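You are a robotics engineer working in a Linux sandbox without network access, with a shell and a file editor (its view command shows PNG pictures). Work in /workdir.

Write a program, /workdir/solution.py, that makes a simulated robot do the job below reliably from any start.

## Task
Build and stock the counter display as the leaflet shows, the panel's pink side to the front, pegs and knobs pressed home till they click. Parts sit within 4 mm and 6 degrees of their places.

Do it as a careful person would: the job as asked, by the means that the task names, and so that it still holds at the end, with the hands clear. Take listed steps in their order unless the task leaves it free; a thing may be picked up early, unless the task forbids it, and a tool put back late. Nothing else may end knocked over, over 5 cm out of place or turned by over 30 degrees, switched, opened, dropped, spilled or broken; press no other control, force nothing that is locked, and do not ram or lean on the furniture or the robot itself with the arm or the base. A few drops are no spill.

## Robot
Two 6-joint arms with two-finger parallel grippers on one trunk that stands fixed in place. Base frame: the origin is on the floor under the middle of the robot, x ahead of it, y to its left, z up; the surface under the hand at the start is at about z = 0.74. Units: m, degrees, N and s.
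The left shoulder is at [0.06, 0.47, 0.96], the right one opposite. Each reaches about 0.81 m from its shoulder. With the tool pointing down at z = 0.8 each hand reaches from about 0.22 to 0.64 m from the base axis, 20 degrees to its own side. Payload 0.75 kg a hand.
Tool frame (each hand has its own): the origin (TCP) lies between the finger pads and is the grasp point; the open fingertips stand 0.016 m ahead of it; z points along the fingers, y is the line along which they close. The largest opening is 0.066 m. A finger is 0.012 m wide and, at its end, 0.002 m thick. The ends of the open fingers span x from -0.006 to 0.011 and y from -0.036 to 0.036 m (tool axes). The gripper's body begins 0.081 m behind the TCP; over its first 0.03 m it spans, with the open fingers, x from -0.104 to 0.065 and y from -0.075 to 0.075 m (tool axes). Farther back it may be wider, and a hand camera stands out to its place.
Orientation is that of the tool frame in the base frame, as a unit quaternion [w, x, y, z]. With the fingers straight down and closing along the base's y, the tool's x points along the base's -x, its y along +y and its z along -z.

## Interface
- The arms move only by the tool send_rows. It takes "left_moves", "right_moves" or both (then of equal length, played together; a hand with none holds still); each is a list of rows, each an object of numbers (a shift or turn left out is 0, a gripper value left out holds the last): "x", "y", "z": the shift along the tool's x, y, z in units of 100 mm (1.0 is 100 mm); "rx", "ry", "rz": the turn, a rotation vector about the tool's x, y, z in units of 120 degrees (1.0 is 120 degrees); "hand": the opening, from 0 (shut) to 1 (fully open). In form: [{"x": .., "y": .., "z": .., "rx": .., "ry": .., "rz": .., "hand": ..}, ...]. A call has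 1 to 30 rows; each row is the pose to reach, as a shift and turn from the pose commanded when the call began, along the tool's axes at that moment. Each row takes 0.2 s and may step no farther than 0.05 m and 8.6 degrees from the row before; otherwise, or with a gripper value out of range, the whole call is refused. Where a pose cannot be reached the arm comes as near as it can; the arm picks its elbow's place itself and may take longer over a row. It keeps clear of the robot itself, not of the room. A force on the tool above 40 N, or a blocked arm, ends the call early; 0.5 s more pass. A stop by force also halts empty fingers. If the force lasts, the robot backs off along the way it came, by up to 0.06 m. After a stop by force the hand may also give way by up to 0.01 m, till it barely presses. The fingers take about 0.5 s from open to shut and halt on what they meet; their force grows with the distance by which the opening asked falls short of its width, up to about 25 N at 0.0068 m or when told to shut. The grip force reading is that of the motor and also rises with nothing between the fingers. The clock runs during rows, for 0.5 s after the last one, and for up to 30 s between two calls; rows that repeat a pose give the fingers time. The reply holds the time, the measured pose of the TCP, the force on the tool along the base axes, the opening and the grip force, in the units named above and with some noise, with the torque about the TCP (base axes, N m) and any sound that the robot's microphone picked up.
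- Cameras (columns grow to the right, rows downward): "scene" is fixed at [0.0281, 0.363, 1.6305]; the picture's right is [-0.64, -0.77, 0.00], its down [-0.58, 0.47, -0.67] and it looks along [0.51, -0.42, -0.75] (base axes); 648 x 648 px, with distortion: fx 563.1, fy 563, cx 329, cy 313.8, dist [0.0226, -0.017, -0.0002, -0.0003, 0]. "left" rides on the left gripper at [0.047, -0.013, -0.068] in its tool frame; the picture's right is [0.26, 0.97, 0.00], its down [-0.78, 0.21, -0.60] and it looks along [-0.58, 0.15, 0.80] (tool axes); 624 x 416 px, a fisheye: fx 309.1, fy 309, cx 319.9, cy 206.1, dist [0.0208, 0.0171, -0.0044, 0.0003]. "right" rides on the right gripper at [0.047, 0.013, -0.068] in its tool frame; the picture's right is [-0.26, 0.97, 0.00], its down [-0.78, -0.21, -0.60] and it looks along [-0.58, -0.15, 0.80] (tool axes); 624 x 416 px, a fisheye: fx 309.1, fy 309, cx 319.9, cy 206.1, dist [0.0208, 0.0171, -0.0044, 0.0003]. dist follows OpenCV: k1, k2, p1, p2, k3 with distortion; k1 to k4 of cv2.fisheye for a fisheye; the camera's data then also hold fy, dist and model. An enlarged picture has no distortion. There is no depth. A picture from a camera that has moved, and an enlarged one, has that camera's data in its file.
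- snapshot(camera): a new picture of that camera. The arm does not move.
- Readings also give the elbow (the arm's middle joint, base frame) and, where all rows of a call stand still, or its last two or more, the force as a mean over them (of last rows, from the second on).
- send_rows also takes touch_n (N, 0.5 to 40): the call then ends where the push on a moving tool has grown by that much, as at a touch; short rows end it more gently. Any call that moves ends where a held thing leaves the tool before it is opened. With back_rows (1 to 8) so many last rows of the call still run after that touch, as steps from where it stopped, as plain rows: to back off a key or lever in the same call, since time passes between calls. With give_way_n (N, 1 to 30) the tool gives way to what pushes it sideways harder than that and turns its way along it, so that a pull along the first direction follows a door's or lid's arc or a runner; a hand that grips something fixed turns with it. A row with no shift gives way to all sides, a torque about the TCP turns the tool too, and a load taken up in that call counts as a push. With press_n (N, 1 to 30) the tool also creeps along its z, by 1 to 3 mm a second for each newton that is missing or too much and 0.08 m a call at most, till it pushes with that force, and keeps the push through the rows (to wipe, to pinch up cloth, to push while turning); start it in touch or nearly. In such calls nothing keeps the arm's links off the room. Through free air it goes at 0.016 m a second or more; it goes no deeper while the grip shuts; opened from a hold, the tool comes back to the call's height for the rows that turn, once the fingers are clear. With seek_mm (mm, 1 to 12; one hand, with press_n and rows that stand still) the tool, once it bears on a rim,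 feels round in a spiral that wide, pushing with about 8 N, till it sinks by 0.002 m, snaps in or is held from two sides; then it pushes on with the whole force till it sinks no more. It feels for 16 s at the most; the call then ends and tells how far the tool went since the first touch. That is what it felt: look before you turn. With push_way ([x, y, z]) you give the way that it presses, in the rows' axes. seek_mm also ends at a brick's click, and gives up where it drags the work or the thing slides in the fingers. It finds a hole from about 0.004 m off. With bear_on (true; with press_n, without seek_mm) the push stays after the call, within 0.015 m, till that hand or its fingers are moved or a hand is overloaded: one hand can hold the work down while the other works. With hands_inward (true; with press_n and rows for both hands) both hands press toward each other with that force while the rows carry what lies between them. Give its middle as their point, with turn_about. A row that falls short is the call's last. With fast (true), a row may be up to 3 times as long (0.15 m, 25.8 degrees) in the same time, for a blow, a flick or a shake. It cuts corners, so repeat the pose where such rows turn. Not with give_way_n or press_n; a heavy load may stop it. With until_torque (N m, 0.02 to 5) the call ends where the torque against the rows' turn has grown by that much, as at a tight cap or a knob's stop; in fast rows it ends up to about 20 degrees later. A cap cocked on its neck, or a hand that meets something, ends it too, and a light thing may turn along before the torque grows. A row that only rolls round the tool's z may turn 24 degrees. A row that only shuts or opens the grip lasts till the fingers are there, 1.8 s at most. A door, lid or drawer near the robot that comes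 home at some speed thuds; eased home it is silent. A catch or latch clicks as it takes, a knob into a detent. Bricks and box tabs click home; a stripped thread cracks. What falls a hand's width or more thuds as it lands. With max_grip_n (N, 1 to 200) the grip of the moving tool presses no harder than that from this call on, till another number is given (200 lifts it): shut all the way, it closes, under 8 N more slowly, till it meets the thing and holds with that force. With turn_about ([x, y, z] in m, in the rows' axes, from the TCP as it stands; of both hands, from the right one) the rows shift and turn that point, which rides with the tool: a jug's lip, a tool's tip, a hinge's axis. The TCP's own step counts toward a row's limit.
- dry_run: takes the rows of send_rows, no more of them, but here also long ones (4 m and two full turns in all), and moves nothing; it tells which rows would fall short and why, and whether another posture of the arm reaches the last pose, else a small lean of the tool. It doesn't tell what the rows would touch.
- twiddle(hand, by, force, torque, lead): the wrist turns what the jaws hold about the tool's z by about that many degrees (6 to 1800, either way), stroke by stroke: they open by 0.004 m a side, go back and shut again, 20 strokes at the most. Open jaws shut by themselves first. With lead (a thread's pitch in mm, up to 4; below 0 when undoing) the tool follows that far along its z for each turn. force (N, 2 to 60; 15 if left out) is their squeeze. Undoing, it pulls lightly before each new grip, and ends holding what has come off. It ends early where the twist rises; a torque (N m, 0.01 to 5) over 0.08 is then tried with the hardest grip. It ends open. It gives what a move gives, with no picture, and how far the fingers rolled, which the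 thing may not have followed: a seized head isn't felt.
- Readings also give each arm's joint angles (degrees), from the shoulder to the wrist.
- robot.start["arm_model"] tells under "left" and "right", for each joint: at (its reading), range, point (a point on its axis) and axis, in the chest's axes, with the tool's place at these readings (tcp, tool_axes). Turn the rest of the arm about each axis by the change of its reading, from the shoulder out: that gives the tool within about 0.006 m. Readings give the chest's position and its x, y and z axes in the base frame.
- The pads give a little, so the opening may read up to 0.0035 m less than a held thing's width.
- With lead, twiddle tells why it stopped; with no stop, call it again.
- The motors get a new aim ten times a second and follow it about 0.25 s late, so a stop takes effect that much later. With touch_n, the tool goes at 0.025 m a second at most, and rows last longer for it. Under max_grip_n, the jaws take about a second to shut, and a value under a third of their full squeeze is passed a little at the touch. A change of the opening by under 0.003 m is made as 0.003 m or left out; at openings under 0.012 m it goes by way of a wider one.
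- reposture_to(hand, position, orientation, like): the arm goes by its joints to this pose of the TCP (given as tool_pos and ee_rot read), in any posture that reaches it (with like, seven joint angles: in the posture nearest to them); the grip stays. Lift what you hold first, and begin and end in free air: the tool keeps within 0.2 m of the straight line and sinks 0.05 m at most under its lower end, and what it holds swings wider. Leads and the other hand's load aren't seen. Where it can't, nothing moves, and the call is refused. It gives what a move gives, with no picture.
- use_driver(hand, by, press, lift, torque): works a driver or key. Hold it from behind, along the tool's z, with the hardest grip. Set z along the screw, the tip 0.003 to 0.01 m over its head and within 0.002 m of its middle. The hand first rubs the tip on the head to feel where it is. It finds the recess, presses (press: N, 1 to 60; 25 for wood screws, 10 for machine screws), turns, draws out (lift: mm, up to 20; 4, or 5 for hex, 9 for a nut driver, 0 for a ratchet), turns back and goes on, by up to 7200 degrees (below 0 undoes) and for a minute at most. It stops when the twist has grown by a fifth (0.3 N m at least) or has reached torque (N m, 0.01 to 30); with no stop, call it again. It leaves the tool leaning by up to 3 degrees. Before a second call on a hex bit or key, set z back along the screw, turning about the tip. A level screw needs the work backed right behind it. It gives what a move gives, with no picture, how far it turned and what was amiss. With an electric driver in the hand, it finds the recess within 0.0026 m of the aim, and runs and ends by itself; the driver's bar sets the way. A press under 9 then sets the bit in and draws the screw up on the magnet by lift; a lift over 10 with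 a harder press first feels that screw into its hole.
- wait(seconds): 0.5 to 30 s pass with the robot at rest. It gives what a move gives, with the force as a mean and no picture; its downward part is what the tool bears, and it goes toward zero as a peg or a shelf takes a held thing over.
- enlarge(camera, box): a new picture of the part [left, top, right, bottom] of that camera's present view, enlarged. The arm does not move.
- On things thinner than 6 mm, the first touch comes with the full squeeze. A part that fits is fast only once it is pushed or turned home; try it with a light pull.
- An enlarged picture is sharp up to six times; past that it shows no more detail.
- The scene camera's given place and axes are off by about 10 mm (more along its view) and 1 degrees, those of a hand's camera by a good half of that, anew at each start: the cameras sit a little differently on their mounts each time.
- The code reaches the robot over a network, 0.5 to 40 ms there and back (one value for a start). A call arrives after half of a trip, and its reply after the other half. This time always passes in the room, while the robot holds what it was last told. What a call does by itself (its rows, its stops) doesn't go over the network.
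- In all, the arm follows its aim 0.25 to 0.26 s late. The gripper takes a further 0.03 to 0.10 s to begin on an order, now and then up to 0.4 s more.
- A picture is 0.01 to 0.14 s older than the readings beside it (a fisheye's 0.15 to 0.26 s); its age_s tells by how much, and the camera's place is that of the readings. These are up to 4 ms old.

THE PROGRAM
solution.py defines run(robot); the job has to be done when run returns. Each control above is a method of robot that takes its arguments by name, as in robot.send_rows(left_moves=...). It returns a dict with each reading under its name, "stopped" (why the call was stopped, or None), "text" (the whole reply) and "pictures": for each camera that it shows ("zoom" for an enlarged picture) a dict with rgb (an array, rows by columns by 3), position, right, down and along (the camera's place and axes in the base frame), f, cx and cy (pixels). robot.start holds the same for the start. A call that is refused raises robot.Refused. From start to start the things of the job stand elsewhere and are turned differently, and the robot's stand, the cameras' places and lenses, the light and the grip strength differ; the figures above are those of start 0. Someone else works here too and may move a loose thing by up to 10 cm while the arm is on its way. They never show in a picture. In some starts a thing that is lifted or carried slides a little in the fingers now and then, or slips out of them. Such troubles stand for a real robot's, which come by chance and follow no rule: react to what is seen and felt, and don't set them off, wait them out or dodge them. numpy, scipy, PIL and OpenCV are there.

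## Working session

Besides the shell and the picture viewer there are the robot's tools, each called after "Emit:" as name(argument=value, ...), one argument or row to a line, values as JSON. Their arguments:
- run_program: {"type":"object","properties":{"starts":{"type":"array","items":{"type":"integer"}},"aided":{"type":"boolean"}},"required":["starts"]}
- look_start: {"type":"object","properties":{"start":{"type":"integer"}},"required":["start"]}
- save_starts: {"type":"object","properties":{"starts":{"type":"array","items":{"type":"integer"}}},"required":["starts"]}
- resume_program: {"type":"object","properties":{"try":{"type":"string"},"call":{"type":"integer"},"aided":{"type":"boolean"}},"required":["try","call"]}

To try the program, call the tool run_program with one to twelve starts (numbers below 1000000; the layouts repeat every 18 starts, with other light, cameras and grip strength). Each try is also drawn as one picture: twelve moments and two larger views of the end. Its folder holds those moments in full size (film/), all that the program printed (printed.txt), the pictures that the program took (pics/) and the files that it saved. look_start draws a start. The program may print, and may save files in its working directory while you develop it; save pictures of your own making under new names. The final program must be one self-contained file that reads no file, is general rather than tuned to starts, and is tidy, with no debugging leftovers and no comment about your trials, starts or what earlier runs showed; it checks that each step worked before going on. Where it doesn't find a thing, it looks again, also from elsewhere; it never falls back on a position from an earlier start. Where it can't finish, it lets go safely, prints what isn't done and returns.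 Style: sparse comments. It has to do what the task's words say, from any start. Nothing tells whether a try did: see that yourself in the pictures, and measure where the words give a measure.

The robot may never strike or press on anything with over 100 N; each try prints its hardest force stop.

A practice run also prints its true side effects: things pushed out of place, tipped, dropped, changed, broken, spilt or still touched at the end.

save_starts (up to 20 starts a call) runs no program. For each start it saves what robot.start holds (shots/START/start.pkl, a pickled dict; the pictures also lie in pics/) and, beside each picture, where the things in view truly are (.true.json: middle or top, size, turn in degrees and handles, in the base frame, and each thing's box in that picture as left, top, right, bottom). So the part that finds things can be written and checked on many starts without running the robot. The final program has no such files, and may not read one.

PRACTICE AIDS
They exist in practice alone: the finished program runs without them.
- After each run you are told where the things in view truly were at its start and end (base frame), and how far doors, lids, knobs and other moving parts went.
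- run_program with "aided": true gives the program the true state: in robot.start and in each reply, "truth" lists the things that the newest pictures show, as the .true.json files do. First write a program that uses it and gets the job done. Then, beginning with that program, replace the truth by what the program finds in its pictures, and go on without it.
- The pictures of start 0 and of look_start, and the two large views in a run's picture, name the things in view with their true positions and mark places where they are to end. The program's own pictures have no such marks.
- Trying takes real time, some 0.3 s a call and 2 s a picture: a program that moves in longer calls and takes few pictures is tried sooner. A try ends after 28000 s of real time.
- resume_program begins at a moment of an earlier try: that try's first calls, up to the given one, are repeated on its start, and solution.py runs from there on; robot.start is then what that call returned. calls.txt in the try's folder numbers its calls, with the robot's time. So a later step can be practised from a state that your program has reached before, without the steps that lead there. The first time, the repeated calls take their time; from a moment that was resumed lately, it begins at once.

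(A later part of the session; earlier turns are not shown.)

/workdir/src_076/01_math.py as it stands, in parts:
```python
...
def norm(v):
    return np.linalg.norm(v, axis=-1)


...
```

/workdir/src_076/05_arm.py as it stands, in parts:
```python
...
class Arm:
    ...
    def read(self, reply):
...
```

```bash
cd /workdir; cd runs/076_start101/ov; python3 /workdir/mont.py /workdir/v/a.png 3 0.66 0817_170_l.jpg 0826_171_r.jpg 0827_172_l.jpg 0831_173_r.jpg 0835_174_r.jpg 0838_175_r.jpg 0841_176_r.jpg 0844_177_r.jpg 0849_178_r.jpg; cat /workdir/src/03_vision.py /workdir/src/07_looking.py
```

```text
# ---------------------------------------------------------------- pictures

TABLE_COLOUR = np.array([0.795, 1.0, 0.835])
COLOURS = {  # hue and its half width, then the ranges of saturation and brightness
    "pink": (338, 15, 0.22, 0.85, 0.15, 9), "red": (357, 9, 0.55, 9, 0.15, 9),
    "orange": (27, 17, 0.33, 9, 0.35, 9), "wood": (34, 17, 0.27, 0.70, 0.10, 9),
    "yellow": (50, 11, 0.62, 9, 0.20, 9), "green": (106, 19, 0.36, 9, 0.25, 9),
    "blue": (208, 17, 0.45, 9, 0.15, 9), "purple": (268, 22, 0.38, 9, 0.12, 9),
    "pale wood": (34, 24, 0.10, 0.70, 0.10, 9), "white": (0, 999, -9, 0.13, 0.42, 9),
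    "steel": (0, 999, -9, 0.13, 0.22, 9), "black": (0, 999, -9, 0.16, -9, 9), "finger": (0, 999, -9, 9, -9, 0.26)}


def likeness(hsv, colour):
    hue, width, s0, s1, v0, v1 = COLOURS[colour]
    h, s, v = hsv[..., 0], hsv[..., 1], hsv[..., 2]
    margins = ((width - abs((h - hue + 180) % 360 - 180)) / 8, (s - s0) / 0.08, (s1 - s) / 0.08,
               (v - v0) / 0.1, (v1 - v) / 0.1)
    return np.clip(0.5 + np.min(margins, axis=0), 0, 1)


def camera_pose(picture):
    u, _, v = np.linalg.svd(np.column_stack([picture["right"], picture["down"], picture["along"]]))
    return pose(picture["position"], u @ v)


class View:
    """One picture with its lens; points are in the camera's own axes."""

    def __init__(self, picture, gain=1.0):
        self.rgb = np.minimum(picture["rgb"] * (gain / 255), np.min(gain)).astype(np.float32)
        self.height, self.width = self.rgb.shape[:2]
        self.focal = np.array([picture["f"], picture.get("fy", picture["f"])])
        self.middle = np.array([picture["cx"], picture["cy"]])
        self.fisheye = picture.get("model") == "fisheye"
        self.dist = np.asarray(picture.get("dist", np.zeros(4)), float)
        self.hsv = cv2.cvtColor(cv2.GaussianBlur(self.rgb, (0, 0), 0.8), cv2.COLOR_RGB2HSV)
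        self.colour = self.likeness = None

    def reduced(self, factor):
        """The same view with pixels that are larger by the factor."""
        if factor < 1.2:
            return self
        small = copy.copy(self)
        small.rgb = cv2.resize(self.rgb, None, fx=1 / factor, fy=1 / factor, interpolation=cv2.INTER_AREA)
        small.height, small.width = small.rgb.shape[:2]
        small.focal, small.middle = self.focal / factor, (self.middle + 0.5) / factor - 0.5
        small.hsv, small.colour = cv2.cvtColor(small.rgb, cv2.COLOR_RGB2HSV), None
        return small

    def _bend(self, radius):
        k = self.dist
        if self.fisheye:
            t2 = radius ** 2
            return radius * (1 + t2 * (k[0] + t2 * (k[1] + t2 * (k[2] + t2 * k[3]))))
        r2 = np.minimum(radius ** 2, 2.5)
        return radius * (1 + r2 * (k[0] + r2 * k[1]))

    def project(self, points):
        side = np.maximum(norm(points[..., :2]), 1e-12)
        depth = points[..., 2]
        radius = np.minimum(np.arctan2(side, depth), 1.6) if self.fisheye else side / np.maximum(depth, 1e-4)
        return points[..., :2] * (self._bend(radius) / side)[..., None] * self.focal + self.middle

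    def shows(self, pixels, border=3):
        inside = ((pixels >= border) & (pixels <= [self.width - 1 - border, self.height - 1 - border])).all(-1)
        return inside & (norm(pixels - self.middle) < 1.08 * self.focal[0]) if self.fisheye else inside

    def like(self, colour):
        if colour != self.colour:
            self.colour, self.likeness = colour, likeness(self.hsv, colour).astype(np.float32)
        return self.likeness

    def layers(self, colour, shiny, levels, window):
        """Likeness, its slope and the colour slope's tensor in a window, at blurs that double with the level."""
        image = np.dstack([self.like(colour)[window], np.sqrt(self.rgb[window])])
        for _ in range(levels + 1):
            blurred = cv2.GaussianBlur(image, (0, 0), 1.0)
            if shiny:
                blurred[..., 1:] = 2 * (blurred - cv2.GaussianBlur(image, (0, 0), 2.0))[..., 1:]
            gx, gy = (cv2.Sobel(blurred, cv2.CV_32F, *order) * 0.375 for order in ((1, 0), (0, 1)))
            tensor = [np.einsum("ijk,ijk->ij", a[..., 1:], b[..., 1:]) for a, b in ((gx, gx), (gx, gy), (gy, gy))]
            yield np.dstack([cv2.dilate(blurred[..., 0], np.ones((3, 3))), gx[..., 0], gy[..., 0]] + tensor)
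            image = cv2.pyrDown(image)

    def sample(self, image, pixels):
        pixels = pixels.astype(np.float32)
        return cv2.remap(image, pixels[..., 0], pixels[..., 1], cv2.INTER_LINEAR, borderMode=cv2.BORDER_REPLICATE)


class Sight:
    """The edges of a shape that a view should show, if the shape lies at `place` before the camera."""

    def __init__(self, view, shape, place, hidden, most=420):
        self.view, self.shape = view, shape
        eye = inv(place)[:3, 3]
        marks, groups = shape.outline(eye)
        to_eye = unit(eye - marks[:, 0])
        facing = (marks[:, 2:] * to_eye[:, None]).sum(-1) > 0
        pixels = view.project(apply(place, marks[:, 0]))
        keep = np.flatnonzero(facing.any(1) & view.shows(pixels) & (norm(np.cross(marks[:, 1], to_eye)) > 0.15))
        step = 3.0
        while True:
            cells = np.column_stack([groups[keep], pixels[keep] // step])
            keep = keep[np.unique(cells, axis=0, return_index=True)[1]]
            if len(keep) <= 1.5 * most:
                break
            step *= 1.5
        lifted = marks[keep, 0] + 4e-4 * unit(marks[keep, 2] + marks[keep, 3])
        covered = hidden(apply(place, lifted))
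        for solid in shape.solids:
            covered |= solid.blocks(lifted, eye)
        keep = keep[~covered]
        self.marks, self.groups, self.border = marks[keep], groups[keep], ~facing[keep].all(1)
        self.index = keep
        self.move(place)

    def move(self, place):
        """Pixels, outward normals and how the pixels follow a twist of the shape."""
        point, tangent, first, second = self.marks.transpose(1, 0, 2)
        self.pixels = self.view.project(apply(place, point))
        slope = np.stack([self.view.project(apply(place, point + 1e-5 * e)) - self.pixels for e in (X, Y, Z)], -1) * 1e5
        self.along = unit((slope @ tangent[..., None])[..., 0])
        self.normals = self.along[:, ::-1] * [1, -1]
        outward = (slope @ (first + second)[..., None])[..., 0]
        self.normals *= np.where((outward * self.normals).sum(1) < 0, -1, 1)[:, None]
        self.follow = np.concatenate([slope, np.cross(point[:, None], slope)], -1)
        self.across = (self.normals[:, None] @ self.follow)[:, 0]

    def search(self, spread, by_colour):
        """The twist, of those that `spread` allows, that best lays the edges on the picture."""
        values, vectors = np.linalg.eigh(spread)
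        root = vectors * np.sqrt(np.maximum(values, 1e-14))
        some = RNG.permutation(len(self.pixels))[:170]
        follow, across = self.follow[some] @ root, self.across[some] @ root
        nx, ny = self.normals[some].T
        weights = np.array([0 * nx, -nx * self.border[some], -ny * self.border[some]], np.float32).T
        squares = np.array([nx * nx, 2 * nx * ny, ny * ny], np.float32).T
        scatter = 1.3 * np.sqrt((across ** 2).sum(1).mean())
        if scatter < 1.5:
            return np.zeros(6)
        guesses = np.vstack([np.zeros(6), 1.3 * RNG.normal(size=(1400, 6))])
        level = int(np.clip(np.log2(max(scatter, 1) / 2.2), 0, 5))
        low = np.maximum(self.pixels.min(0) - 4 * scatter - 8, 0).astype(int)
        high = (self.pixels.max(0) + 4 * scatter + 8).astype(int)
        shiny = self.shape.shiny
        pyramid = list(self.view.layers(self.shape.colour, shiny, level, np.s_[low[1]:high[1], low[0]:high[0]]))
        for level in [level] + [k for k in range(level, -1, -1) for _ in range(2)]:
            layers = pyramid[level]
            moved = (guesses @ follow.reshape(-1, 6).T).reshape(len(guesses), -1, 2)
            at = np.rint((self.pixels[some] - low + moved) / 2 ** level).astype(int)
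            got = layers[np.clip(at[..., 1], 0, layers.shape[0] - 1), np.clip(at[..., 0], 0, layers.shape[1] - 1)]
            sharp = np.maximum((got[..., 3:] * squares).sum(-1), 0)
            sharp *= sharp / (got[..., 3] + got[..., 5] + 1e-6)
            score = by_colour * (level > 1 or not shiny) * np.clip((got[..., :3] * weights).sum(-1), -0.3, 0.8) \
                + np.maximum(0.3 + 0.7 * got[..., 0], shiny) * np.sqrt(sharp) / (np.sqrt(sharp) + 0.07)
            best = guesses[np.argsort(0.003 * (guesses ** 2).sum(1) - score.mean(1))[:24]]
            blur = np.linalg.inv(np.eye(6) * 3 + across.T @ across / len(some) * 6 / (1.1 * 2 ** level) ** 2)
            noise = RNG.multivariate_normal(np.zeros(6), blur + 0.15 * np.cov(best.T), 600, method="eigh")
            guesses = np.vstack([best, best[RNG.integers(0, 24, 600)] + noise])
        return root @ best[0]

    def measure(self, reach):
        """For each mark, how far the nearest clear edge lies along its normal, and how clear it is."""
        steps = np.arange(-reach - 1.5, reach + 1.6, 0.5)
        line = self.pixels[:, None] + steps[:, None] * self.normals[:, None]
        colour = np.mean([self.view.sample(self.view.rgb, line + k * self.along[:, None]) for k in (-1.5, 0, 1.5)], 0)
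        change = colour[:, 4:] - colour[:, :-4]
        abrupt = 2 * (unit(change) * (change - cv2.GaussianBlur(change, (0, 1), 4.0))).sum(-1).clip(0)
        contrast = (abrupt if self.shape.shiny else norm(change)) / (0.25 + colour.mean((1, 2)))[:, None]
        peak = (contrast[:, 1:-1] >= contrast[:, :-2]) & (contrast[:, 1:-1] > contrast[:, 2:])
        steps = steps[3:-3]
        pick = np.argmax(peak * np.sqrt(contrast[:, 1:-1]) * np.exp(-0.5 * (steps / reach) ** 2), axis=1)
        rows = np.arange(len(pick))
        a, b, c = (contrast[rows, pick + k] for k in range(3))
        found = steps[pick] + 0.25 * np.clip((c - a) / (2 * b - a - c + 1e-9), -1, 1)
        sides = self.pixels[:, None] + (found[:, None] + [-4, -2, 2])[..., None] * self.normals[:, None]
        own = self.view.sample(self.view.like(self.shape.colour), sides)
        own = np.maximum(own[:, :2].max(1), own[:, 2] * ~self.border).clip(0.7 * self.shape.shiny)
        return found, peak[rows, pick] * np.clip((b - 0.035) / 0.09, 0, 1) * (0.25 + 0.75 * own)


def match(view, shape, place, spread, hidden):
    """Fits a shape to a view. Gives the evidence on its twist (matrix, vector), the share of its
    edges that the picture bears out, and their number."""
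    sight, best = Sight(view, shape, place, hidden), None
    for by_colour in (0.7, 0.0) * (1 + shape.shiny) if len(sight.pixels) >= 12 else ():
        found = polish(view, shape, place, spread, hidden, sight.search(spread, by_colour))
        if found and (not best or found[2] > best[2] + 0.05 * (not shape.shiny)):
            best = found
        if not best or not 0.3 < best[2] < 0.75 + 0.1 * shape.shiny:
            break
    return best


def polish(view, shape, place, spread, hidden, twist):
    sight = Sight(view, shape, place @ nudge(twist), hidden)
    if len(sight.pixels) < 12:
        return None
    _, group, counts = np.unique(sight.groups, return_inverse=True, return_counts=True)
    variance = (0.35 ** 2 + (0.1 * MM * norm(sight.across[:, :3])) ** 2) * (1 + counts[group] / 4)
    halo = 0.0  # bright things look a little larger
    for reach, scale in ((4, 2.0), (3, 1.2), (2, 0.8), (2, 0.6)):
        found, clear = sight.measure(reach)
        rows = np.column_stack([sight.across, sight.border])
        wanted = found + sight.across @ twist
        for _ in range(3):
            miss = wanted - rows @ np.r_[twist, halo]
            weight = clear / (1 + (miss / scale) ** 2) ** 1.5 / variance
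            h, g = rows.T @ (rows * weight[:, None]), rows.T @ (weight * wanted)
            h[6, 6] += 1 / 0.3 ** 2
            info, pull = h[:6, :6] - np.outer(h[6, :6], h[6, :6]) / h[6, 6], g[:6] - h[6, :6] * g[6] / h[6, 6]
            twist = spread @ np.linalg.solve(np.eye(6) + info @ spread, pull)
            halo = (g[6] - h[6, :6] @ twist) / h[6, 6]
        sight.move(place @ nudge(twist))
    good = np.minimum(2 * clear, 1) * (abs(miss) < 1.2)
    sight.good = good
    return info, pull, good.mean(), good.sum(), twist, sight


# ---------------------------------------------------------------- looking

FLOOR = variances(0.12, 0.08)
CELL = 0.004
MAP_X, MAP_Y = np.arange(0.16, 0.86, CELL), np.arange(-0.62, 0.56, CELL)


class Shot:
    """A view, with its camera and the arms as they stood."""

    def __init__(self, view, camera, arms):
        self.view, self.camera = view, camera
        self.stance = [(arm.joints, arm.width) for arm in arms]
        self.vague = np.zeros(3)  # how far off the sizes in it may put a thing, along the line of sight


def shadowed(points, eyes, centres, radii):
    """Whether any of the spheres lies between each point and its eye."""
    eyes = np.broadcast_to(eyes, points.shape)
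    way, length = unit(points - eyes), norm(points - eyes)[:, None]
    reach = way @ centres.T - (way * eyes).sum(1)[:, None]
    along = np.clip(reach, 0, length)
    return (cdist(eyes, centres, "sqeuclidean") - 2 * along * reach + along ** 2 < radii ** 2).any(1)


class Watcher(Mover):
    """Takes pictures and lets the belief learn from them."""

    def __init__(self, robot):
        super().__init__(robot)
        self.lenses = {arm.side: View(robot.start["pictures"][arm.side]) for arm in self.arms}
        self.gains = {arm.side: 1.0 for arm in self.arms}

    def picture(self, camera, target=None, radius=None):
        """A new picture, enlarged round a point of the room if one is given."""
        lens, zoom = self.lenses[camera.name], None
        if target is not None:
            seen = apply(inv(camera.pose), target)
            half = max(lens.width / 12, lens.focal[0] * radius / norm(seen))
            if half < 0.42 * lens.height:
                middle = np.clip(lens.project(seen), half, [lens.width - half, lens.height - half])
                zoom = [int(v) for v in (*(middle - half), *(middle + half))]
        reply = self.robot.enlarge(camera=camera.name, box=zoom) if zoom else self.robot.snapshot(camera=camera.name)
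        picture = next(iter(reply["pictures"].values()))
        arm = self.left if camera is self.left.camera else self.right
        arm.joints = arm.refine(arm.joints, camera_pose(picture) @ inv(arm.mount))
        return picture

    def shoot(self, camera, target=None, radius=None):
        return Shot(View(self.picture(camera, target, radius), self.gains[camera.name]), camera, self.arms)

    def balance(self, camera, pictures):
        """Sets a camera's colour gains so that the table has its usual colour."""
        colours = []
        for picture in pictures:
            view = View(picture)
            pixels = view.project(apply(inv(camera_pose(picture)), grid(MAP_X[20:130:2], MAP_Y[40:250:2], [TABLE])))
            column, row = pixels[view.shows(pixels)].astype(int).T
            seen = view.rgb[row, column]
            colours.append(seen[(seen[:, 1] > 1.04 * seen[:, 0]) & (seen[:, 1] > 0.27) & (seen[:, 1] < 0.93)])
        colours = np.concatenate(colours)
        if len(colours) > 50:
            tint = TABLE_COLOUR / np.median(colours / colours[:, 1:2], 0)
            self.gains[camera.name] = tint * 0.55 / np.median(colours[:, 1])

    def recall(self, stance):
        for arm, (joints, width) in zip(self.arms, stance):
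            before, arm.joints, arm.width = arm.joints, joints, width
            arm.wander(before)

    def blinds(self, camera):
        """The robot's spheres that can stand before a camera."""
        spheres = []
        for arm in self.arms:
            centres, radii = arm.beads(arm.joints)
            part = slice(13, 13 + 2 * len(FINGER)) if arm.camera is camera else slice(None)
            spheres.append(np.column_stack([centres, radii + 0.0008])[part])
        return np.vstack(spheres)

    def covered(self, points, eyes, spheres, skip=()):
        hidden = shadowed(points, eyes, spheres[:, :3], spheres[:, 3]) | PLATFORM.blocks(points, eyes)
        hidden |= points[:, 2] < TABLE - 0.002
        for shape, place in self.obstacles(skip):
            back = inv(place)
            for solid in shape.solids:
                hidden |= solid.blocks(apply(back, points), apply(back, eyes))
        return hidden

    def study(self, shot, body, least=0.5):
        """Fits a body to a shot; learns from it if the picture bears out enough of the body's edges.
        Returns that share and the number of those edge points, or None if the body is out of sight."""
        camera = shot.camera.pose
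        rows, spheres = body.slope_from(shot.camera), self.blinds(shot.camera)
        distance = max(0.05, body.shape.distance(apply(inv(body.pose), camera[None, :3, 3]))[0])
        view = shot.view.reduced(body.shape.roughness * shot.view.focal[0] / distance)
        blur = 0.5 * distance / view.focal[0] / MM
        floor = FLOOR + variances(blur, blur * MM / body.shape.radius() / DEG)
        floor[:3, :3] += np.outer(*[shot.vague @ body.pose[:3, :3]] * 2)
        found = match(view, body.shape, inv(camera) @ body.pose, rows @ self.belief.cov @ rows.T + floor,
                      lambda points: self.covered(apply(camera, points), camera[:3, 3], spheres, [body]))
        if found is None:
            return None
        if found[2] >= least:
            self.belief.learn(rows, found[0], found[1], floor)
        return found[2], found[3]

    def spot(self, shot, body, doubts, about=None, least=0.55, enough=0.55):
        """Studies a body with more doubt each time that it doesn't fit well enough, and keeps the best fit."""
        before = self.belief.save()
        best, state = None, before
        for doubt in doubts:
            body.loosen(doubt, about)
            found = self.study(shot, body, least)
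            if found and (not best or found[0] > best[0] + 0.08 * (best[0] >= least)):
                best, state = found, self.belief.save() if found[0] >= least else before
            self.belief.restore(before)
            if not best or best[0] >= enough:
                break
        self.belief.restore(state)
        return best

    def calibrate(self, arm, shots):
        """Finds where a hand's camera sits, from its views of the fingers. The first view leads the
        others, so each has its turn till all agree."""
        before = self.belief.save()
        best = (0.0, before)
        for first in range(3 * len(shots)):
            agreed = 0.0
            for shot in np.roll(shots, first):
                arm.tool.shape = fingers_shape(shot.stance[arm is self.right][1])
                rows = arm.tool.slope_from(arm.camera)
                found = match(shot.view, arm.tool.shape, inv(arm.camera.local), rows @ self.belief.cov @ rows.T + FLOOR,
                              lambda points: np.zeros(len(points), bool))
                if found and found[2] > 0.75:
                    self.belief.learn(rows, found[0], found[1], FLOOR / 4)
                    agreed += found[2] / len(shots)
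            best = max(best, (agreed, self.belief.save()), key=lambda choice: choice[0])
            self.belief.restore(before)
            if best[0] > 0.985:
                break
        self.belief.restore(best[1])
        print("  > calibrated", arm.side, first, round(best[0], 3), twist(offset(arm.mount, arm.camera.local)))

    def vantage(self, arm, points, rate, near=0.13, far=0.28, skip=(), ahead=()):
        """Joints from which an arm's camera sees the points; rate scores the directions towards it.
        They keep clear of the other arm, also at the joints that lie ahead of that."""
        points = np.reshape(points, (-1, 3))
        count = 6000
        ways, reach = unit(RNG.normal(size=(count, 3)) + 0.4 * Z), RNG.uniform(near, far, count)
        eyes = points.mean(0) + ways * reach[:, None]
        gaze = frame(arm.camera.local[:3, 3], (-0.36, 0.12 * arm.sign, 0.92), Y)
        q, slack = arm.solve(frame(eyes, -ways, RNG.normal(size=(count, 3))) @ inv(gaze))
        score = rate(ways) - 2.0 * reach - 0.5 * norm((q - arm.joints) * EFFORT)
        order = np.argsort(-score)
        order = order[(slack[order] > 0.08) & np.isfinite(score[order])]
        other = self.other(arm)
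        now, spheres, best = other.joints, np.column_stack(other.beads(other.joints)), (-np.inf, None)
        for some in np.array_split(order, np.arange(250, len(order), 250)) if len(order) else ():
            if score[some[0]] + 1 < best[0]:
                break
            ends = (points + 0.004 * ways[some, None]).reshape(-1, 3)
            unseen = self.covered(ends, np.repeat(eyes[some], len(points), 0), spheres, skip).reshape(-1, len(points))
            room = np.inf
            for other.joints in (*ahead, now):
                room = np.minimum(room, self.clearance(arm, q[some], None if arm.load else OPENING, arm.load_beads()))
            rated = np.where(room > MARGIN - 0.003 * self.daring, score[some] - 6 * unseen.mean(1) + 20 * room, -np.inf)
            best = max(best, (rated.max(), q[some[rated.argmax()]]), key=lambda choice: choice[0])
        if best[1] is None:
            raise NoWay(f"the {arm.side} hand finds no place to look from")
        return best[1]

    # ------------------------------------------------------------ searching

    def chart(self, shots, colour, *heights):
        """How well the shots agree that each place of the table has a colour at all the given heights."""
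        total, count = np.zeros((2, len(heights), len(MAP_X), len(MAP_Y)), np.float32)
        for k, height in enumerate(heights):
            for shot in shots:
                view = shot.view
                pixels = view.project(apply(inv(shot.place), grid(MAP_X, MAP_Y, [height]))).reshape(len(MAP_X), -1, 2)
                weight = view.shows(pixels) * view.sample(shot.clear, pixels)
                total[k] += weight * np.log(0.1 + 0.9 * view.sample(view.like(colour), pixels))
                count[k] += weight
        agreed = (np.exp(total / np.maximum(count, 1e-6)) - 0.1) / 0.9
        return (np.clip(agreed, 0, 1) * np.clip(count - 0.5, 0, 1)).prod(0) ** (1 / len(heights))

    def frame_shots(self, shots):
        """Notes for each shot where its camera was, and where the robot did not hide the room."""
        now = Shot(None, None, self.arms).stance
        for shot in shots:
            self.recall(shot.stance)
            shot.place, shot.clear = shot.camera.pose, np.ones(shot.view.rgb.shape[:2], np.float32)
            spheres = self.blinds(shot.camera)
            centres = apply(inv(shot.place), spheres[:, :3])
            rims = centres[:, None] + (1.15 * spheres[:, 3] + 0.002)[:, None, None] * \
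                np.array([ring_of(unit(centre), 10) for centre in centres])
            for rim in shot.view.project(rims[(rims[..., 2] > 0.002).all(1)]):
                cv2.fillConvexPoly(shot.clear, np.clip(rim, -9999, 9999).astype(np.int32), 0)
        self.recall(now)


def spots(chart, length, width=None, rim=8.0, most=1, row=(0,)):
    """The best places (score, x, y, yaw) on a chart for a rectangle, for several of them side by side
    in a row, or for a disc if it has no width."""
    half = int((length / 2 + max(row) + 2 * rim) * MM / CELL)
    points = grid(*[np.arange(-half, half + 1)] * 2) * CELL / MM
    yaws = np.arange(0, 180, min(15.0, 450 / (length / 2 + max(row)))) * DEG if width else np.zeros(1)
    scores = []
    for yaw in yaws:
        turned = points @ spin(2, yaw)[:2, :2]
        outside = np.min([(abs(turned - [0, side]) - [length / 2, width / 2]).max(1) for side in row], 0) \
            if width else norm(points) - length / 2
        inner, outer = np.clip(0.5 - outside / 4, 0, 1), (outside > rim / 2) & (outside < 1.5 * rim)
        kernel = (inner / inner.sum() - outer / outer.sum()).reshape(2 * half + 1, -1).astype(np.float32)
        scores.append(cv2.filter2D(chart, -1, kernel, borderType=cv2.BORDER_CONSTANT))
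    best, turned = np.max(scores, 0), yaws[np.argmax(scores, 0)]
    found = []
    for _ in range(most):
        i, j = np.unravel_index(best.argmax(), best.shape)
        found.append((best[i, j], MAP_X[i], MAP_Y[j], turned[i, j]))
        cv2.circle(best, (int(j), int(i)), int(max(20, 0.6 * (width or length)) * MM / CELL), -1, -1)
    return found
```

View /workdir/v/a.png

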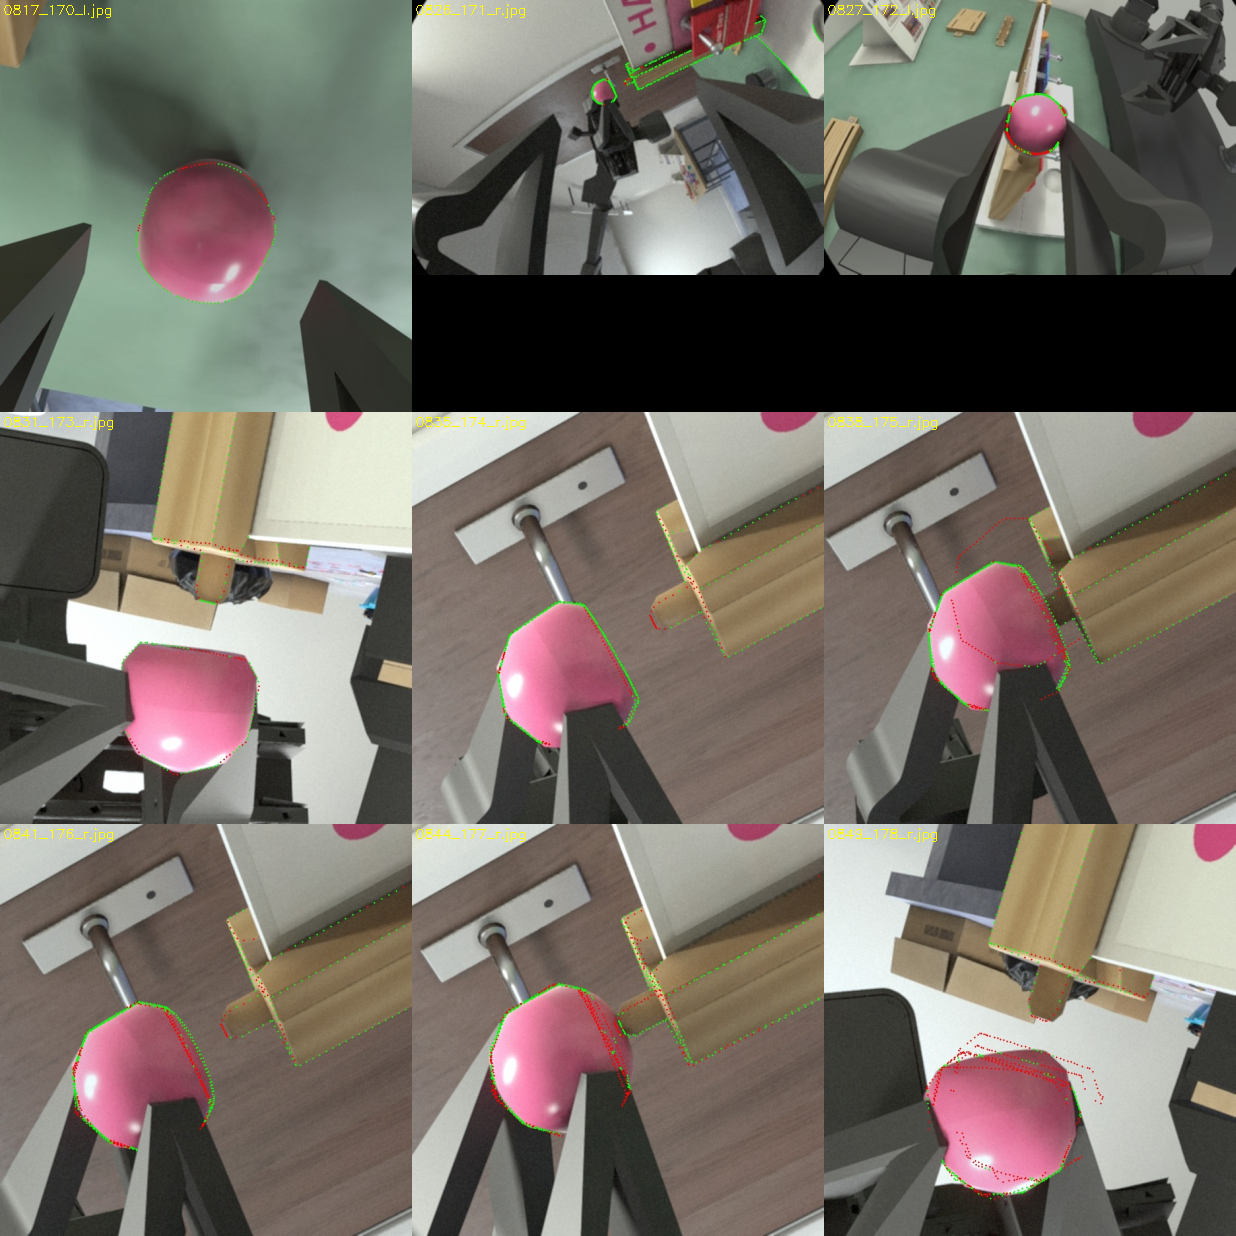

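```bash
cd /workdir; cat > /tmp/q.py <<'E'
import glob,re,numpy as np
for f in sorted(glob.glob('/workdir/runs/07[0136]_start*/log.txt')):
    L=[l for l in open(f).read().splitlines() if not l.startswith('#')]
    for i,l in enumerate(L):
        if '> pecked knob' in l:
            j=i+1
            while j<len(L) and '> seen knob' not in L[j] and j<i+6: j+=1
            if j>=len(L) or '> seen knob' not in L[j]: continue
            v=re.findall(r'\[([^]]*)\]',L[j]); a=np.linalg.norm([float(x) for x in v[0].split()]); g=float(v[1])
            k=j+1;pr=[]
            while k<len(L) and '> press' in L[k]: pr.append(L[k].split()[2]);k+=1
            res='' if not pr else ('CLICK' if 'left knob' in L[k] or 'left' in L[k] else L[k][:30])+' '+pr[-1]
            if g<-0.8 and (a>1.0 or g>-3.5 or 'CLICK' not in res or float(pr[-1])>13): print(f[14:26],'aside %.1f gap %.1f'%(a,g),'sd',v[2],'tilt',v[3],res)
E
python3 /tmp/q.py; grep -c "pecked knob" runs/076_start*/log.txt | tr '\n' ' '; for s in 102 99; do ./l 076_start$s 150 | grep -v "^#" | grep -B6 -A2 "no place to look" | head -30; done
```

```text
070_start51/ aside 1.6 gap -5.7 sd 0.41 0.47 0.21 tilt 1.0 0.4 -0.1    see 0839_193_r post 0.70 75 12.0
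070_start51/ aside 0.5 gap -6.4 sd 0.31 0.58 0.20 tilt -0.6 -1.1 -2.3    see 0872_201_r post 0.91 10 7.0
070_start56/ aside 0.1 gap -2.2 sd 0.42 0.40 0.21 tilt 0.2 0.1 -0.5    see 0864_193_r post 0.94 11 7.0
070_start56/ aside 0.5 gap -4.9 sd 0.25 0.53 0.21 tilt 0.9 -0.6 -0.6    see 0898_201_r post 0.86 95 12.0
070_start59/ aside 0.9 gap -5.3 sd 0.39 0.48 0.21 tilt -0.1 -0.3 -0.2    see 0825_182_r post 0.86 10 7.0
070_start59/ aside 1.2 gap -4.2 sd 0.32 0.58 0.21 tilt -0.7 -0.4 -0.8    see 0927_204_r post 0.70 77 22.0
070_start60/ aside 0.4 gap -5.6 sd 0.36 0.54 0.21 tilt -0.2 -0.8 0.0    see 0824_180_r post 0.89 10 7.0
070_start60/ aside 0.3 gap -7.7 sd 0.33 0.46 0.22 tilt -0.0 -1.1 0.1    see 0864_188_r post 0.46 49 19.5
070_start61/ aside 0.1 gap -5.5 sd 0.53 0.30 0.21 tilt -0.3 0.6 0.1    see 0785_161_r post 0.66 72 7.0
070_start61/ aside 1.6 gap -6.9 sd 0.35 0.59 0.20 tilt 0.1 -0.2 -0.2    see 0820_169_r post 0.84 85 9.5
070_start62/ aside 1.3 gap -5.9 sd 0.41 0.41 0.22 tilt 0.7 -0.5 0.6    see 0881_185_r post 0.79 95 9.5
070_start62/ aside 0.4 gap -6.7 sd 0.24 0.65 0.23 tilt 0.8 -0.5 0.3    see 0917_193_r post 0.88 87 12.0
070_start64/ aside 0.9 gap -5.6 sd 0.31 0.53 0.21 tilt -1.5 0.5 0.3    see 1151_298_r post 0.90 71 12.0
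070_start64/ aside 2.1 gap -7.0 sd 0.26 0.69 0.21 tilt 0.3 0.2 -0.0 
070_start64/ aside 1.1 gap -7.1 sd 0.27 0.69 0.21 tilt 0.1 -0.3 -0.3    see 1199_309_r post 0.94 48 9.5
070_start66/ aside 0.6 gap -6.8 sd 0.34 0.52 0.21 tilt 0.5 -0.4 0.3    see 0939_200_r post 0.60 50 7.0
070_start66/ aside 1.5 gap -2.1 sd 0.25 0.65 0.22 tilt 1.2 -0.8 -0.1    see 0977_208_r post 0.91 95 12.0
071_start52/ aside 0.3 gap -5.6 sd 0.25 0.55 0.21 tilt 0.2 -0.5 0.3    see 0821_169_r post 0.94 80 12.0
071_start53/ aside 0.4 gap -5.5 sd 0.51 0.50 0.21 tilt -0.2 -0.2 -0.1    see 0922_203_r post 0.77 84 7.0
071_start53/ aside 0.4 gap -5.0 sd 0.26 0.57 0.21 tilt 0.8 -0.7 -0.1    see 0958_211_r post 0.51 53 12.0
071_start57/ aside 2.5 gap -6.6 sd 0.54 0.31 0.21 tilt 0.1 0.2 -0.6 
071_start57/ aside 0.9 gap -6.2 sd 0.53 0.30 0.21 tilt -0.0 0.8 -0.8    see 0831_172_r post 0.65 78 9.5
071_start57/ aside 2.6 gap -3.6 sd 0.37 0.62 0.20 tilt 0.1 0.1 -0.4 
071_start58/ aside 1.9 gap -6.5 sd 0.50 0.29 0.22 tilt 0.5 0.4 -0.0    see 0852_177_r post 0.67 66 9.5
071_start58/ aside 0.9 gap -5.0 sd 0.32 0.64 0.21 tilt 0.6 0.0 -0.2    see 0886_185_r post 0.78 77 9.5
071_start63/ aside 0.5 gap -7.6 sd 0.53 0.36 0.22 tilt -0.3 -0.4 -2.2    see 0942_195_r post 0.82 97 9.5
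071_start65/ aside 0.9 gap -5.0 sd 0.54 0.38 0.21 tilt 0.1 -0.3 1.7    see 0905_200_r post 0.67 62 12.0
071_start65/ aside 0.6 gap -5.7 sd 0.24 0.63 0.21 tilt 1.4 -0.3 -0.1    see 0941_208_r post 0.54 29 12.0
071_start67/ aside 0.8 gap -5.6 sd 0.51 0.40 0.21 tilt 0.7 -0.9 -0.0    see 0851_174_r post 0.72 81 12.0
071_start67/ aside 0.5 gap -6.5 sd 0.30 0.53 0.21 tilt 0.3 -1.1 0.3    see 0887_182_r post 0.67 69 9.5
071_start68/ aside 0.5 gap -5.1 sd 0.28 0.79 0.22 tilt 2.3 -0.9 -2.4    see 0918_190_r post 0.84 68 12.0
071_start72/ aside 4.0 gap -3.2 sd 0.65 0.29 0.20 tilt 0.9 0.3 -2.4 
071_start72/ aside 0.6 gap -6.9 sd 0.60 0.27 0.20 tilt -0.4 0.2 -0.5    see 0828_165_r post 0.76 90 12.0
071_start72/ aside 0.9 gap -5.2 sd 0.25 0.71 0.21 tilt 1.5 -2.0 0.8    see 0881_176_r post 0.82 41 22.0
073_start73/ aside 1.5 gap -6.9 sd 0.62 0.23 0.21 tilt -0.0 0.4 0.1    see 0948_193_r post 0.75 68 12.0
073_start73/ aside 1.9 gap -6.8 sd 0.41 0.66 0.23 tilt 1.0 -1.5 -0.9    see 0982_201_r post 0.65 60 9.5
073_start77/ aside 1.9 gap -7.5 sd 0.50 0.34 0.21 tilt 0.7 -0.2 0.2    see 1045_272_r post 0.81 92 9.5
073_start79/ aside 0.7 gap -5.4 sd 0.45 0.40 0.22 tilt 0.3 -0.2 -1.0    see 0881_198_r post 0.91 10 7.0
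073_start79/ aside 2.6 gap -6.3 sd 0.39 0.57 0.20 tilt 0.4 -1.3 -0.6 
073_start79/ aside 2.4 gap -6.1 sd 0.36 0.52 0.20 tilt 1.1 -0.8 -0.7 
073_start79/ aside 0.1 gap -6.1 sd 0.35 0.51 0.20 tilt 0.3 -0.5 -0.0    see 0938_212_r post 0.69 74 12.0
073_start84/ aside 0.5 gap -5.8 sd 0.53 0.34 0.22 tilt 0.7 -0.0 -0.0    see 0806_161_r post 0.77 83 7.0
073_start84/ aside 1.2 gap -7.1 sd 0.35 0.51 0.21 tilt 0.7 -1.5 -0.6    see 0839_169_r post 0.46 48 7.0
073_start85/ aside 0.6 gap -6.5 sd 0.57 0.28 0.21 tilt -0.1 -0.4 -2.1    see 0743_155_r post 0.70 76 7.0
073_start85/ aside 0.1 gap -7.8 sd 0.34 0.43 0.21 tilt -0.5 1.1 -0.3    see 0780_163_r post 0.96 95 9.5
073_start86/ aside 1.0 gap -6.3 sd 0.38 0.48 0.21 tilt -0.1 -0.1 0.7    see 0784_178_r post 0.81 10 9.5
073_start86/ aside 0.5 gap -3.7 sd 0.24 0.59 0.20 tilt -0.4 -0.1 0.3    see 0834_192_r post 0.51 54 12.0
073_start87/ aside 1.2 gap -1.3 sd 0.44 0.62 0.21 tilt 0.7 -0.1 -0.0 
073_start87/ aside 1.6 gap -5.8 sd 0.42 0.57 0.21 tilt 0.9 0.2 0.7    see 0915_168_r post 0.24 26 12.0
073_start88/ aside 0.4 gap -5.3 sd 0.44 0.38 0.20 tilt 0.1 -0.1 -1.7    see 0803_169_r post 0.64 71 7.0
073_start88/ aside 2.3 gap -7.0 sd 0.39 0.52 0.21 tilt 0.5 -0.8 -0.3 
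073_start88/ aside 0.2 gap -4.3 sd 0.40 0.55 0.21 tilt 1.5 -0.2 -0.4    see 0849_180_r post 0.65 65 9.5
073_start89/ aside 0.5 gap -6.3 sd 0.45 0.36 0.22 tilt 1.0 0.4 0.7    see 0781_169_r post 0.73 79 7.0
073_start89/ aside 1.1 gap -2.8 sd 0.27 0.66 0.21 tilt -0.4 -0.0 -2.8    see 0817_177_r post 0.93 96 9.5
076_start100 aside 0.4 gap -7.8 sd 0.42 0.53 0.21 tilt -0.6 -0.6 -0.3    see 0898_185_r post 0.82 10 7.0
076_start100 aside 1.0 gap -7.7 sd 0.27 0.77 0.21 tilt 0.2 0.5 0.0 the knob does not click 12.0
076_start100 aside 0.8 gap -4.3 sd 0.35 0.74 0.21 tilt 0.5 0.8 -0.1    see 0990_202_r post 0.94 10 22.0
076_start101 aside 0.2 gap -7.8 sd 0.87 0.27 0.20 tilt -0.4 0.1 1.1    see 1044_221_r post 0.79 66 9.5
076_start101 aside 0.3 gap -7.6 sd 0.30 0.66 0.20 tilt 1.0 0.7 -0.2    see 1085_229_r post 0.94 86 12.0
076_start102 aside 0.3 gap -4.8 sd 1.34 1.11 0.24 tilt -0.4 0.1 0.2    see 0964_197_r post 0.61 60 7.0
076_start102 aside 1.0 gap -7.8 sd 0.27 2.08 0.23 tilt -1.0 0.5 -2.1    see 1009_205_r post 0.95 66 12.0
076_start103 aside 0.2 gap -6.6 sd 0.49 0.45 0.20 tilt -0.3 0.2 -0.2    see 0817_166_r post 0.27 25 12.0
076_start103 aside 1.0 gap -7.7 sd 0.38 1.07 0.20 tilt -0.1 -0.5 0.4    see 0861_175_r post 0.94 92 9.5
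076_start92/ aside 0.5 gap -5.9 sd 0.54 0.51 0.21 tilt 0.8 -0.3 0.3    see 0952_188_r post 0.85 89 7.0
076_start92/ aside 0.7 gap -4.8 sd 0.24 1.39 0.22 tilt 0.9 -0.6 0.6    see 0994_196_r post 0.82 48 14.5
076_start93/ aside 1.4 gap -5.7 sd 0.50 0.59 0.22 tilt 0.4 0.7 -0.6    see 0912_175_r post 0.82 86 7.0
076_start93/ aside 0.5 gap -5.7 sd 0.24 0.81 0.20 tilt -0.2 -0.4 -0.7    see 0954_183_r post 0.69 43 12.0
076_start94/ aside 0.3 gap -6.7 sd 0.73 2.26 0.24 tilt 0.2 -0.3 0.0    see 1014_194_r post 0.91 92 12.0
076_start95/ aside 1.7 gap -7.2 sd 1.31 0.61 0.21 tilt 0.5 0.5 0.4    see 0945_187_r post 0.71 56 4.5
076_start95/ aside 0.3 gap -6.8 sd 0.30 1.58 0.22 tilt 0.4 -0.5 0.4    see 0990_195_r post 0.93 74 9.5
076_start96/ aside 0.8 gap -4.9 sd 0.47 0.41 0.21 tilt 0.9 0.7 0.8    see 0914_185_r post 0.66 78 9.5
076_start96/ aside 0.5 gap -3.7 sd 0.34 0.75 0.21 tilt 1.3 0.5 -0.5    see 0958_193_r post 0.90 91 12.0
076_start98/ aside 3.0 gap -4.6 sd 0.42 0.57 0.21 tilt 0.5 0.4 0.3 
076_start98/ aside 0.8 gap -7.6 sd 0.43 0.59 0.21 tilt -0.3 -0.1 -0.2    see 0900_178_r post 0.88 95 4.5
076_start98/ aside 0.1 gap -6.7 sd 0.26 0.76 0.21 tilt 0.8 -1.4 -0.2 the knob does not click 12.0
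076_start98/ aside 0.7 gap -7.1 sd 0.37 0.62 0.20 tilt -0.3 -0.6 2.1    see 1030_201_r post 0.92 83 9.5
076_start99/ aside 0.6 gap -6.7 sd 0.34 0.71 0.20 tilt 0.2 0.9 0.3    see 1089_221_r post 0.68 67 12.0
runs/076_start100/log.txt:4 runs/076_start101/log.txt:18 runs/076_start102/log.txt:2 runs/076_start103/log.txt:2 runs/076_start92/log.txt:2 runs/076_start93/log.txt:2 runs/076_start94/log.txt:2 runs/076_start95/log.txt:2 runs/076_start96/log.txt:2 runs/076_start97/log.txt:0 runs/076_start98/log.txt:6 runs/076_start99/log.txt:2 GRASP green tub right [0.0 0.0 -18.0] z [0.33 0.07 -0.94] x [0.92 0.20 0.34] 0.29
  > at green tub [0.2 0.2 0.3][0.1 0.1 0.1] [-39 24 121 -4 55 -11]
  > lift 0 [0.2 0.1 8.5]
  > lift 0 [1.2 1.0 17.5]
  > lift 0 [0.6 -0.3 45.3]
  > regarded green tub aside [2.5 1.4 0.0] gaps [19.4] sd [1.04 1.38 0.63] tilt [0.5 -1.1 0.1]
the left hand finds no place to look from
  > regarded green tub aside [1.2 3.5 -0.0] gaps [21.5] sd [1.31 0.95 0.61] tilt [0.4 0.9 -0.2]
the left hand finds no place to look from
  > regarded green tub aside [0.1 1.6 -0.0] gaps [21.5] sd [0.90 1.38 0.57] tilt [-0.2 -0.9 0.4]
  > across [-0.28 0.89 0.37] [0.04 0.74 0.67]
GRASP post left [3.9 7.0 -150.0] z [0.00 0.87 -0.50] x [0.00 -0.50 -0.87] 0.67
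  > at post [-0.0 -0.0 0.5][0.1 -0.1 0.0] [2 48 82 65 68 -125]
  > lift 0 [-0.1 0.1 6.9]
  > lift 0 [-0.6 -0.2 12.8]
  > lift 0 [1.0 0.6 69.2]
  > regarded post aside [1.3 -0.3 -0.0] gaps [49.2] sd [0.81 1.54 0.61] tilt [-0.1 0.1 -2.0]
the right hand finds no place to look from
  > regarded post aside [1.3 -1.4 -0.0] gaps [53.5] sd [0.77 1.32 0.82] tilt [0.3 -0.1 0.3]
  > across [0.05 -0.79 0.61] [0.26 -0.78 0.58]
```

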